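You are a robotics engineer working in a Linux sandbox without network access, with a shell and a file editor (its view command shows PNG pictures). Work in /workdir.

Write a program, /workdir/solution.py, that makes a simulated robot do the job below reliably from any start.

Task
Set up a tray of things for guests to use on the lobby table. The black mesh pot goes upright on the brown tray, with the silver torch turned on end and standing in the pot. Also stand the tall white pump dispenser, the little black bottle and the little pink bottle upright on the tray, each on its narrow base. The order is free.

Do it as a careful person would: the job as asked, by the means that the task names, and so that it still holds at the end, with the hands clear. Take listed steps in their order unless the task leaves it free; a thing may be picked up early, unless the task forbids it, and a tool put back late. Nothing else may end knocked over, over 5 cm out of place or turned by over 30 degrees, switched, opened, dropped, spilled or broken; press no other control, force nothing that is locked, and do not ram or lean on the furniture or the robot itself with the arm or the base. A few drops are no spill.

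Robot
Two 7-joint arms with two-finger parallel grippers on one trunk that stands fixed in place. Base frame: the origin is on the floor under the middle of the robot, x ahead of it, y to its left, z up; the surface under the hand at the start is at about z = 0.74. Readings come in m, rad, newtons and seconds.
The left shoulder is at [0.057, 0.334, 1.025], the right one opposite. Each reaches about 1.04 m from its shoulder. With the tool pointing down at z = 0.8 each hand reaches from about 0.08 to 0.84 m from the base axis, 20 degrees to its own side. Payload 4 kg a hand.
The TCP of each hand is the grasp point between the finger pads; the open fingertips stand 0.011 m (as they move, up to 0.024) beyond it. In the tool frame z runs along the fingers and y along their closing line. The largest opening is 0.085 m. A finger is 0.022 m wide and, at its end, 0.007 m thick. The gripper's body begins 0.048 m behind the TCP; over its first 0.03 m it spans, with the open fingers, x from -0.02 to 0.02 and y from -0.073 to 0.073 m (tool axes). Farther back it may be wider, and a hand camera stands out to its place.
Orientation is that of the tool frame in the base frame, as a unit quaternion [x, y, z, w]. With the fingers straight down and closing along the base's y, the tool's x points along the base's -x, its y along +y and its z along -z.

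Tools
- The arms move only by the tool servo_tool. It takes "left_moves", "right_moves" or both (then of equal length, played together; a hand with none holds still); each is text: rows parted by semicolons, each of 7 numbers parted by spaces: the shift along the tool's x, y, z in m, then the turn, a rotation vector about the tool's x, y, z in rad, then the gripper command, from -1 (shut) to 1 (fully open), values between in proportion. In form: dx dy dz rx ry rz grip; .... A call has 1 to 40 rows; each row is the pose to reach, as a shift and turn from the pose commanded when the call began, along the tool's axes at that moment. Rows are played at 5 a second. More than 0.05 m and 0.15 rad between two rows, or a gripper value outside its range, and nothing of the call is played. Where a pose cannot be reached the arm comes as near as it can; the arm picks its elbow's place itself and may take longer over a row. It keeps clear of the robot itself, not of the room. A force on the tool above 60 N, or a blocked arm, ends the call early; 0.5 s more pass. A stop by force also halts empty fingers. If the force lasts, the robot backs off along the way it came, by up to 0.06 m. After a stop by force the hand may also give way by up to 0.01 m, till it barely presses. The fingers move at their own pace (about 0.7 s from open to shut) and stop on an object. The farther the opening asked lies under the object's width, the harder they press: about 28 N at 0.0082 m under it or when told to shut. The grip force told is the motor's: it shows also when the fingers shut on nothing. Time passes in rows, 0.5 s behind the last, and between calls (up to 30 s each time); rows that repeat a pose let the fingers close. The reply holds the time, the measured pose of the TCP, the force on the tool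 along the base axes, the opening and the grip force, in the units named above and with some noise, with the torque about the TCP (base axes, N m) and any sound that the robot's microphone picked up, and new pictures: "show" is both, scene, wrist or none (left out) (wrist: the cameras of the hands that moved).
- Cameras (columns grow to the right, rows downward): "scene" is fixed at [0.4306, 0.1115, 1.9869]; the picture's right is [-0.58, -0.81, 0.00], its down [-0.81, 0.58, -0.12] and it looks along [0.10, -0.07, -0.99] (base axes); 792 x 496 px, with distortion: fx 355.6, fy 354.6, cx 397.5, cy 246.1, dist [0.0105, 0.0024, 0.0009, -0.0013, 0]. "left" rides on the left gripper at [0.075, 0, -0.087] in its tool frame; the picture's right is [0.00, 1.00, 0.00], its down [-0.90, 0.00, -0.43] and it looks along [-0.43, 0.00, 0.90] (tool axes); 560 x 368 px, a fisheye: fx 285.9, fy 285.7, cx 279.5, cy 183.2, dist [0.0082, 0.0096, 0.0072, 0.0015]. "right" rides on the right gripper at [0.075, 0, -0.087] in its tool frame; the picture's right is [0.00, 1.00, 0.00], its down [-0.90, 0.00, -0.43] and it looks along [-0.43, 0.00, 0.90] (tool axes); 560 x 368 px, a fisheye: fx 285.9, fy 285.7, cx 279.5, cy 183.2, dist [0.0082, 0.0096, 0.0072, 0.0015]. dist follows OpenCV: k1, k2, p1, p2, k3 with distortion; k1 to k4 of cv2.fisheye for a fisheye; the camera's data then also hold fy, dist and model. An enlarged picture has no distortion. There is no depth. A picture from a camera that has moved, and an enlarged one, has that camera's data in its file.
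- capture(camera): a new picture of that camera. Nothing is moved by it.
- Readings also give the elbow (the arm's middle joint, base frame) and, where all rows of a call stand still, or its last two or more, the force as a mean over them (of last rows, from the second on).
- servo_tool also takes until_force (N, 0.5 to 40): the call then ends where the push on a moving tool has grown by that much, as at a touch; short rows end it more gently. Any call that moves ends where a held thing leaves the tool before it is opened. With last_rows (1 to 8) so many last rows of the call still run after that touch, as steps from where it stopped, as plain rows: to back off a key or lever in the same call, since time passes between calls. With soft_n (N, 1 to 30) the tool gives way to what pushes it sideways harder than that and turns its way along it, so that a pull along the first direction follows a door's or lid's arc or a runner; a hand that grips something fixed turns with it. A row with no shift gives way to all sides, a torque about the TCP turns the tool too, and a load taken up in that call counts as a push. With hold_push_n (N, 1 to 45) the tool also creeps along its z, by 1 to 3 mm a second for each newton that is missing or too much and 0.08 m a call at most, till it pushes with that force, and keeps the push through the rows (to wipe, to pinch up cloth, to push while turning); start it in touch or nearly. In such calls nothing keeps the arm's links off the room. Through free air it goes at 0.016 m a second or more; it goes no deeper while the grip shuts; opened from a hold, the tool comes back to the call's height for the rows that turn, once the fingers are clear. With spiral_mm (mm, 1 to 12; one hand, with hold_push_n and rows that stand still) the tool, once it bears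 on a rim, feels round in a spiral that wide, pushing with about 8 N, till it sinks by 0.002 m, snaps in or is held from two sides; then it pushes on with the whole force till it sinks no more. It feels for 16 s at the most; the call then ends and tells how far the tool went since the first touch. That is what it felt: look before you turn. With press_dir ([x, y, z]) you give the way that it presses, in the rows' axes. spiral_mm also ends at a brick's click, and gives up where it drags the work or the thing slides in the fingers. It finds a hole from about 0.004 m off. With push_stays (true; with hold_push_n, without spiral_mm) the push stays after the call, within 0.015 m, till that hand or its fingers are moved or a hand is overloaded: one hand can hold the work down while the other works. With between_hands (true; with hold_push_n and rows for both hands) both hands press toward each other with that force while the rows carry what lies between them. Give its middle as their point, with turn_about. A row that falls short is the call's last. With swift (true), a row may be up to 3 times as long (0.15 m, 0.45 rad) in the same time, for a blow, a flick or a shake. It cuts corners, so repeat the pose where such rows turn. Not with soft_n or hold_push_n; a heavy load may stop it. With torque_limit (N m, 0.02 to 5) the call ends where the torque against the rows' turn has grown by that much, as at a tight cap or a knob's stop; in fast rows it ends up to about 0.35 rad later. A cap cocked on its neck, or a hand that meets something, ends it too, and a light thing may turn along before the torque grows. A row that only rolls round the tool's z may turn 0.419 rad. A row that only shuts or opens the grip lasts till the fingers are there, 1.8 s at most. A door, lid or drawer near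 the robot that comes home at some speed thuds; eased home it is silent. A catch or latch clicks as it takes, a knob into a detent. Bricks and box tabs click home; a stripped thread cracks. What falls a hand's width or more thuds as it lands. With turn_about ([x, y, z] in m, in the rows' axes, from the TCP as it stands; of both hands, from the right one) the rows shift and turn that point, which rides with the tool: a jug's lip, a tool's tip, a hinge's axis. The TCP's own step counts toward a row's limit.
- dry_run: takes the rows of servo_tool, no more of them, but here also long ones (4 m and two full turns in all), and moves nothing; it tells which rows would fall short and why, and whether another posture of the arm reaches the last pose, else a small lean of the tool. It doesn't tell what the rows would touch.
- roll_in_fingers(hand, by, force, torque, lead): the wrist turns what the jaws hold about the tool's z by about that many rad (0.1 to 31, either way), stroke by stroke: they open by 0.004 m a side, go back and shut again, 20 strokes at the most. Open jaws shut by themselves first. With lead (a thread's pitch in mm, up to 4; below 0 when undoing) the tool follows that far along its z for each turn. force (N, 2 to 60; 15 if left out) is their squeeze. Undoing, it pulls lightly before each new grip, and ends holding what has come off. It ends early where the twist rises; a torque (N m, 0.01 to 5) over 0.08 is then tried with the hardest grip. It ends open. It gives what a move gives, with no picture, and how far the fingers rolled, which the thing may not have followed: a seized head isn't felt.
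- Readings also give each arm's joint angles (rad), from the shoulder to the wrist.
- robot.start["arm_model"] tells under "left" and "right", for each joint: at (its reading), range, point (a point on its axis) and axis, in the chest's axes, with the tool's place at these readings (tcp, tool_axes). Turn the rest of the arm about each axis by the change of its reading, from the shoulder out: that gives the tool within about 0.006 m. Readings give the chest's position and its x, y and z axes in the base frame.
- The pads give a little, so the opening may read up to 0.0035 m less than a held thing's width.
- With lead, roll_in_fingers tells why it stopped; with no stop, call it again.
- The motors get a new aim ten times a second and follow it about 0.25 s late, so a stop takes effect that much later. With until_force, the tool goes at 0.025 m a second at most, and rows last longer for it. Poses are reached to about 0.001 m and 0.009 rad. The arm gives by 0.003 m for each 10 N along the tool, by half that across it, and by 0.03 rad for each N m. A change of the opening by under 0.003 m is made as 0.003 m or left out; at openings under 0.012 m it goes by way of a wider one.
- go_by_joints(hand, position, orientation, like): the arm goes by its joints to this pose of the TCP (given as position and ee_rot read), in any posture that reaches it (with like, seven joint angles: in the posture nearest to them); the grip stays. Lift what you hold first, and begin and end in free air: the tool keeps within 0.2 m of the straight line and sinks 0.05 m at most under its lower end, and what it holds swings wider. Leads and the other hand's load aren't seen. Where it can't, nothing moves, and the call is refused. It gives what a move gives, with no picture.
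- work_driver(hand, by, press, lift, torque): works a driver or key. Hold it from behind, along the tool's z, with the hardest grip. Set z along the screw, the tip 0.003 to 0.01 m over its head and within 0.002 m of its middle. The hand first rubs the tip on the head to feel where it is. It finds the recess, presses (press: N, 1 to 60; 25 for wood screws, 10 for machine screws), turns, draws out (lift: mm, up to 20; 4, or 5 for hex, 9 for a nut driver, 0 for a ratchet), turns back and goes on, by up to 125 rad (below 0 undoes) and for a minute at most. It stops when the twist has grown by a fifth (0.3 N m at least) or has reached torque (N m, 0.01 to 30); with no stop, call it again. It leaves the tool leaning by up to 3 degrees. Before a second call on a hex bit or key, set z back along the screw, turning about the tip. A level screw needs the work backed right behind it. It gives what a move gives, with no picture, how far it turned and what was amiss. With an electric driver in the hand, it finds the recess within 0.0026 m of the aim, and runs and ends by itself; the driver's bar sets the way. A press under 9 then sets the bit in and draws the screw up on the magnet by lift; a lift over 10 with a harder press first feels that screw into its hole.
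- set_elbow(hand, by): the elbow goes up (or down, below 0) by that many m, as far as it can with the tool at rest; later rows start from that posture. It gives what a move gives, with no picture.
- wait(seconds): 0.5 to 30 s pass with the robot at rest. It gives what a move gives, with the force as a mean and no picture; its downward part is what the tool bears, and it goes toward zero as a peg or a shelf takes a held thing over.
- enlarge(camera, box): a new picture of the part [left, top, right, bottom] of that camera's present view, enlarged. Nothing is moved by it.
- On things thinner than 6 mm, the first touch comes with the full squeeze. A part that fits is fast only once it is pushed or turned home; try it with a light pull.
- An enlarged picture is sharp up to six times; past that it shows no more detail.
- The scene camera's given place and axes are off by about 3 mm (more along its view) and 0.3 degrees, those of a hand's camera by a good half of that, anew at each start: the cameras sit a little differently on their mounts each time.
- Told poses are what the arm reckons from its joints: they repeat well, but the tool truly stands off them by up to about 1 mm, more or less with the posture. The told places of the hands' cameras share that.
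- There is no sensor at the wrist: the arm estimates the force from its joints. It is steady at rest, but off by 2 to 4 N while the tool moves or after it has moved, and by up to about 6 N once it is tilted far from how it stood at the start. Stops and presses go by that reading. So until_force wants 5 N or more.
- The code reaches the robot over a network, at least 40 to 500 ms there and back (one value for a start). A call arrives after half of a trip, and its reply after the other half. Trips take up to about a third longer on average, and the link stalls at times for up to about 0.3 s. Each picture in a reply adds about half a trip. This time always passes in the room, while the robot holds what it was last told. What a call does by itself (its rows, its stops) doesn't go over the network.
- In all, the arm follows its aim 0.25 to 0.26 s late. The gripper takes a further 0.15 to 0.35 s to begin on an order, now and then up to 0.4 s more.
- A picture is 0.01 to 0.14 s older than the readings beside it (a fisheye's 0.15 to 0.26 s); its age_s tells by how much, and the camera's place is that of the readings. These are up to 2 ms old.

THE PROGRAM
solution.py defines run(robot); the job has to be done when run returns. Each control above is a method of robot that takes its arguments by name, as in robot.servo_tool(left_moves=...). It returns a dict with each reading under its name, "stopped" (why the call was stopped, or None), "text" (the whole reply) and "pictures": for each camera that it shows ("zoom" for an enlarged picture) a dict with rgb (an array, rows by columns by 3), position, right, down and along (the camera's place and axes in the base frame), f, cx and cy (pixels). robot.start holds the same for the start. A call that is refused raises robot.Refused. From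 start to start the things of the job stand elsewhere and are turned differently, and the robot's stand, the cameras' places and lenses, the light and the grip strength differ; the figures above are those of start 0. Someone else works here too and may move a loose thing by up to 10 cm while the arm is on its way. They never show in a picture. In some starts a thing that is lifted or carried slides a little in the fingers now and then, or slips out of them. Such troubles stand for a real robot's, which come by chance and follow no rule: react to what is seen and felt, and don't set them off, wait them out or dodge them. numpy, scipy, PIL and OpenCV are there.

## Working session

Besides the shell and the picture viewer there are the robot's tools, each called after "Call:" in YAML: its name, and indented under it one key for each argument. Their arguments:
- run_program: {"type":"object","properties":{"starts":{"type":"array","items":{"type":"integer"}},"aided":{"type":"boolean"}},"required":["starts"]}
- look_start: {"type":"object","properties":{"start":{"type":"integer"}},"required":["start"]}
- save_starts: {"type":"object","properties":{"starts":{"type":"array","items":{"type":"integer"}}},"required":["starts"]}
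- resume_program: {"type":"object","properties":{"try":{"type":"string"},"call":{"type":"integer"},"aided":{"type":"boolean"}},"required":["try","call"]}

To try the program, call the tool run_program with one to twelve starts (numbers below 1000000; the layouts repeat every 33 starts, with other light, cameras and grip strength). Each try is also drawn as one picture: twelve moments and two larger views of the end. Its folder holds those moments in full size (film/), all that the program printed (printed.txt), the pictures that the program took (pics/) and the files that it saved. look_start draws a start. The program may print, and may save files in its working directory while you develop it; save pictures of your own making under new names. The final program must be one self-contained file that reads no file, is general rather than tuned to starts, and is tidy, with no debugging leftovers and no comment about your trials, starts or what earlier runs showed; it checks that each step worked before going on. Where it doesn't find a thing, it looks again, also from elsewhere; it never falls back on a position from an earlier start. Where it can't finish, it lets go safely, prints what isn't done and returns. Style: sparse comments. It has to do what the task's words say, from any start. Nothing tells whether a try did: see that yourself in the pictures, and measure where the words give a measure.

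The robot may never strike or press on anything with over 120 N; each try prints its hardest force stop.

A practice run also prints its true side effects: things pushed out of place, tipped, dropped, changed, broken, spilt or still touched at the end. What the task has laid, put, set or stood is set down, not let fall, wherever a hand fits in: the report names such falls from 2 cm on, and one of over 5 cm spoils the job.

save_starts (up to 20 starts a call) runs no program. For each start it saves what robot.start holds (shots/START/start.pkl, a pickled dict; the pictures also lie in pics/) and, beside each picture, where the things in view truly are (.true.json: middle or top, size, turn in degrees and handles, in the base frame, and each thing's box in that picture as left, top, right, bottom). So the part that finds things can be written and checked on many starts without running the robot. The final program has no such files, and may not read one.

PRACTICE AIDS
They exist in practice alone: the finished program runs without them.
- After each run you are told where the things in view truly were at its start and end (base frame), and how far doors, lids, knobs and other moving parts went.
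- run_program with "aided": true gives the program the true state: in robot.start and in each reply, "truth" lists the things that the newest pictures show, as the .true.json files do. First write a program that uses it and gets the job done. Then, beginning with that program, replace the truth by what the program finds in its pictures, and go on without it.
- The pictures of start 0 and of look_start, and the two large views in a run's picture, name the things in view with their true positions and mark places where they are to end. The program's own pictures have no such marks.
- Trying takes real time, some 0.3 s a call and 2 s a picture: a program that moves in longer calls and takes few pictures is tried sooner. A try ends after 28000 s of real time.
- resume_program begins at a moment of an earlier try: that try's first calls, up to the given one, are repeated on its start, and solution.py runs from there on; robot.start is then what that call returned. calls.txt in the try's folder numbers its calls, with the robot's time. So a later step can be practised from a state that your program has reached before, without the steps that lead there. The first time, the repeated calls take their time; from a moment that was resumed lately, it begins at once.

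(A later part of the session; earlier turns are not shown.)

View /workdir/dev/m028_right.png

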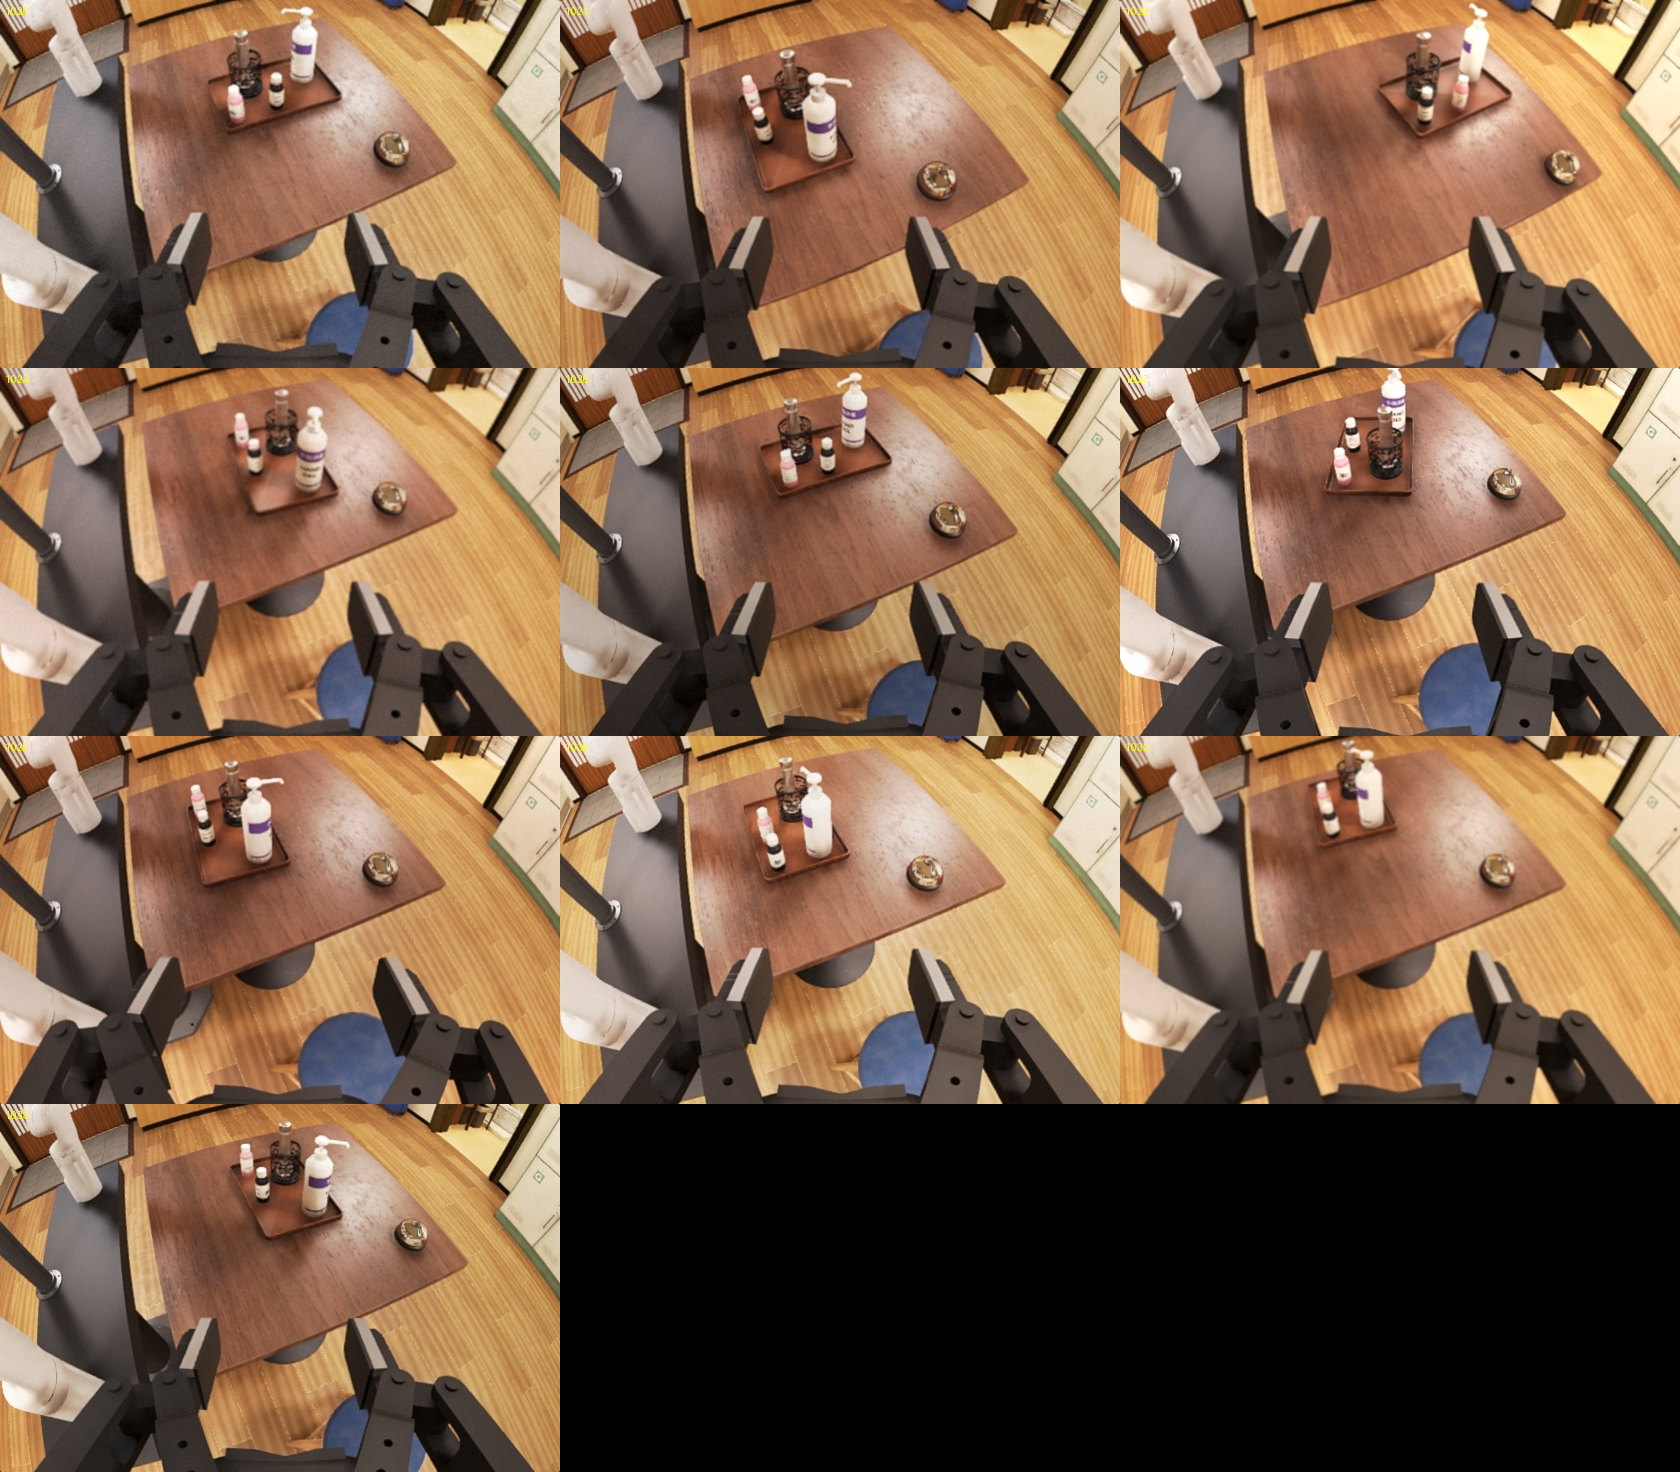

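View /workdir/runs/027_start1014/film.png

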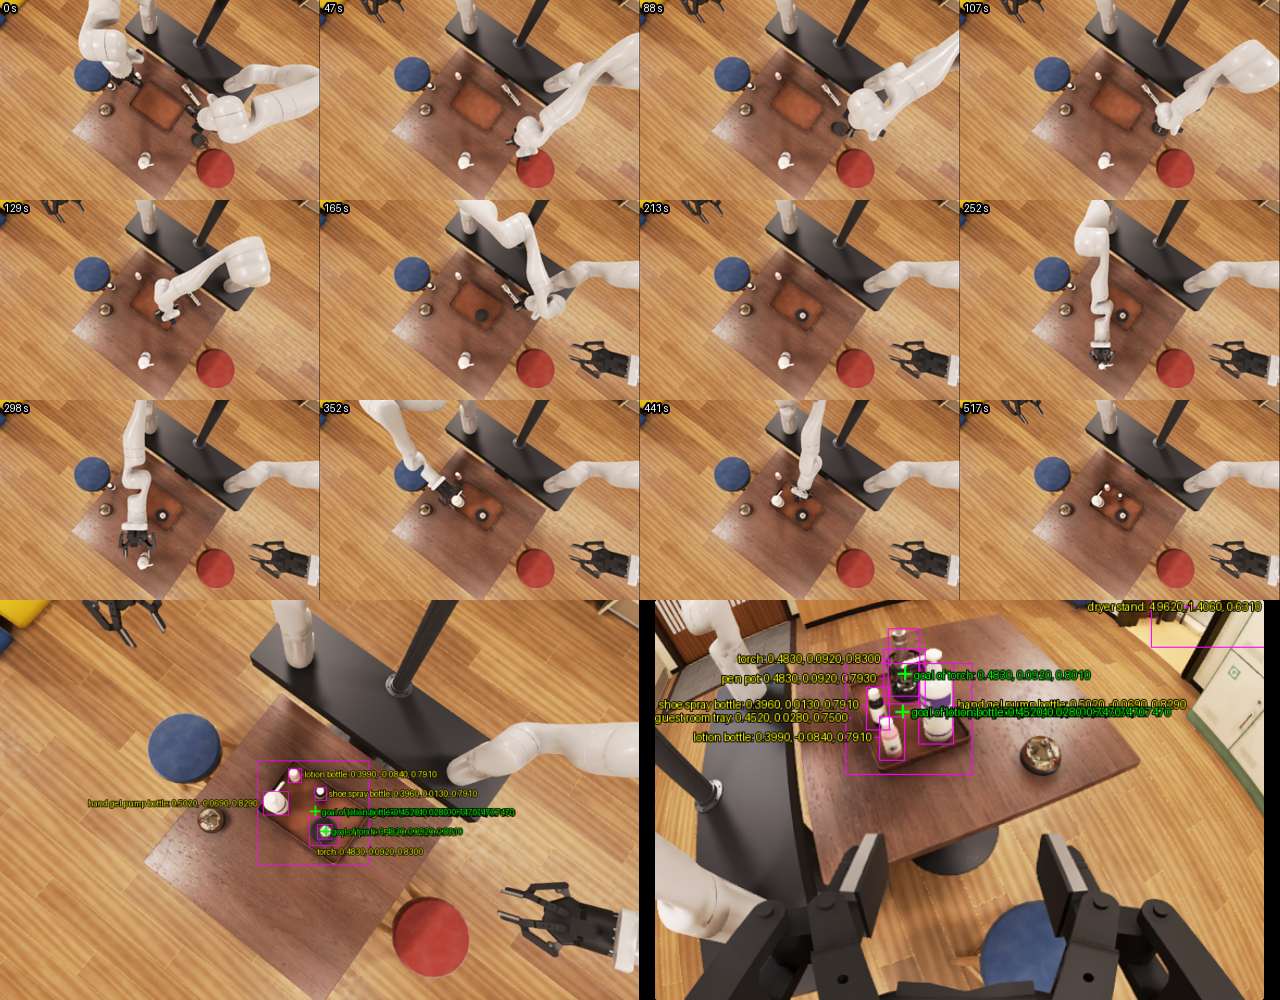

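View /workdir/runs/027_start1011/film.png

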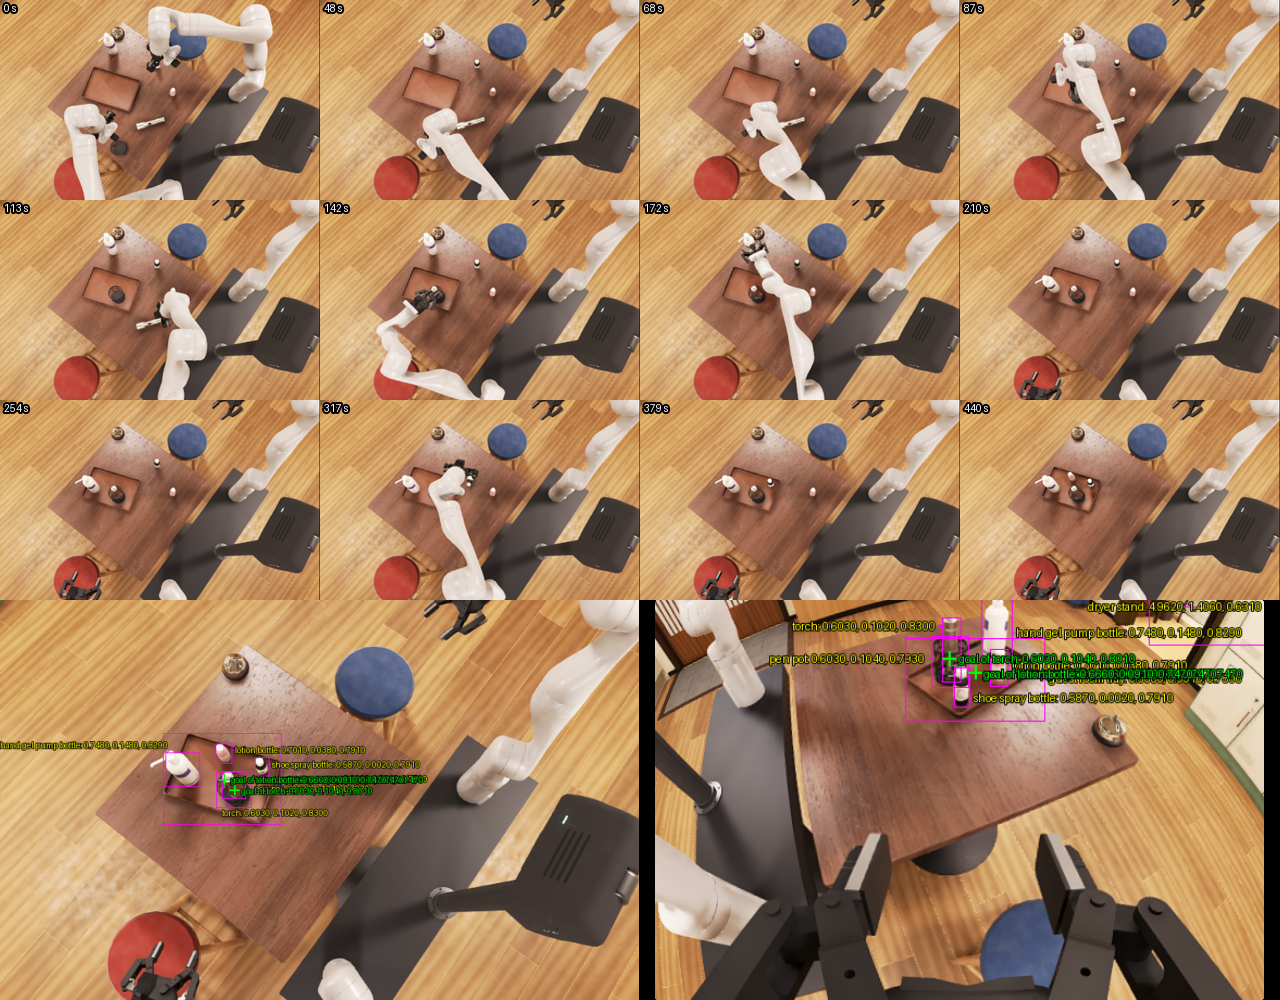

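View /workdir/runs/027_start1009/film.png

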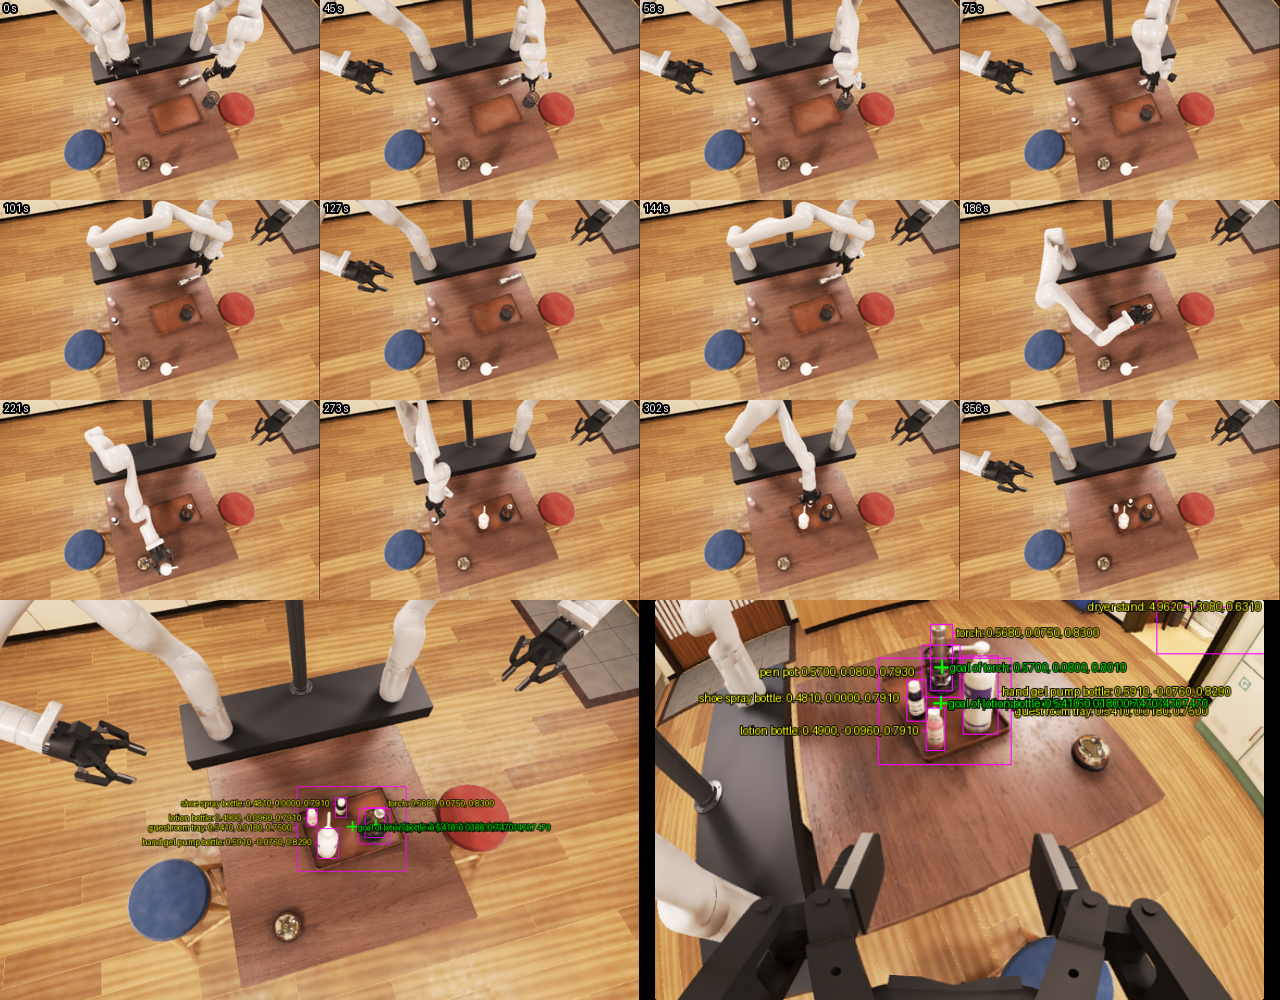

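```bash
cd /workdir && for r in runs/027_* runs/028_*; do cmp -s $r/solution.py solution.py || echo "differs $r"; done; echo same-check done
grep -nE "open\(|pickle|truth|imwrite|imread|\.save\(|np\.load|sleep" solution.py; grep -nE "^(import|from) " solution.py; grep -n "print(" solution.py
grep -h Setback runs/027_*/printed.txt runs/028_*/printed.txt | sort | uniq -c; grep -l Setback runs/027_*/printed.txt runs/028_*/printed.txt | wc -l
for r in runs/003_* runs/004_* runs/005_* runs/006_* runs/007_*; do echo "== $r $(wc -l < $r/solution.py) lines, $(wc -l < $r/calls.txt) calls, truth refs: $(grep -c truth $r/solution.py)"; tail -n 2 $r/printed.txt | cut -c1-160; done
```

```text
same-check done
2:from collections import namedtuple
3:from itertools import product
5:import cv2
6:import numpy as np
7:from scipy.spatial.transform import Rotation
1351:            print(f'Setback with {SHAPES[transfer.name].title}: {trouble}.')
1355:    print(f'Not in place: {", ".join(undone)}.' if undone else 'The tray is set.')
      2 Setback with the black bottle: it slid in the fingers.
      1 Setback with the black bottle: it slipped out of the grip.
      1 Setback with the mesh pot: it is no longer where it was.
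      3 Setback with the mesh pot: it is not between the fingers.
      1 Setback with the mesh pot: it slid in the fingers.
      1 Setback with the pump dispenser: it slipped out of the grip.
      2 Setback with the torch: it is no longer where it was.
      1 Setback with the torch: it is not between the fingers.
      1 Setback with the torch: it slipped out of the grip.
10
== runs/003_start3 20 lines, 1 calls, truth refs: 2
          ^
UnboundLocalError: cannot access local variable 'z' where it is not associated with a value
== runs/004_start3 23 lines, 3 calls, truth refs: 1
Refused: 499 is not a number from 0 to 496
== runs/005_start3 76 lines, 22 calls, truth refs: 2
left hand would fall short: row 2 (row 2: joint 7 at its end (1 is at the shoulder); short by 0.528 m and 0.0 rad; no clear posture reaches the last pose from h
{'stopped': None, 'text': 'every row is in reach', 'every row is in reach': '', 'pictures': {}}
== runs/006_start3 120 lines, 50 calls, truth refs: 0
right move [ 0.36 -0.08  0.96] err 0.0008 0.006  F [ 1.3 -0.8  0.7] op 0.0852 t 94.5
right move [ 0.3  -0.1   0.95] err 0.0012 0.005  F [0.7 0.8 0.7] op 0.0852 t 95.9
== runs/007_start3 637 lines, 142 calls, truth refs: 6
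  down True dz 0.0006 rel [-0.003  0.001  0.009] tilt 0 yaw 83.0 foot 0.744 op 0.0316 F [ 0.5 -2.8  1.4] stopped in row 15 (left hand): the force on the tool ch
  left [0.445, -0.015, 0.791] 0 [0.744, 0.839]
```

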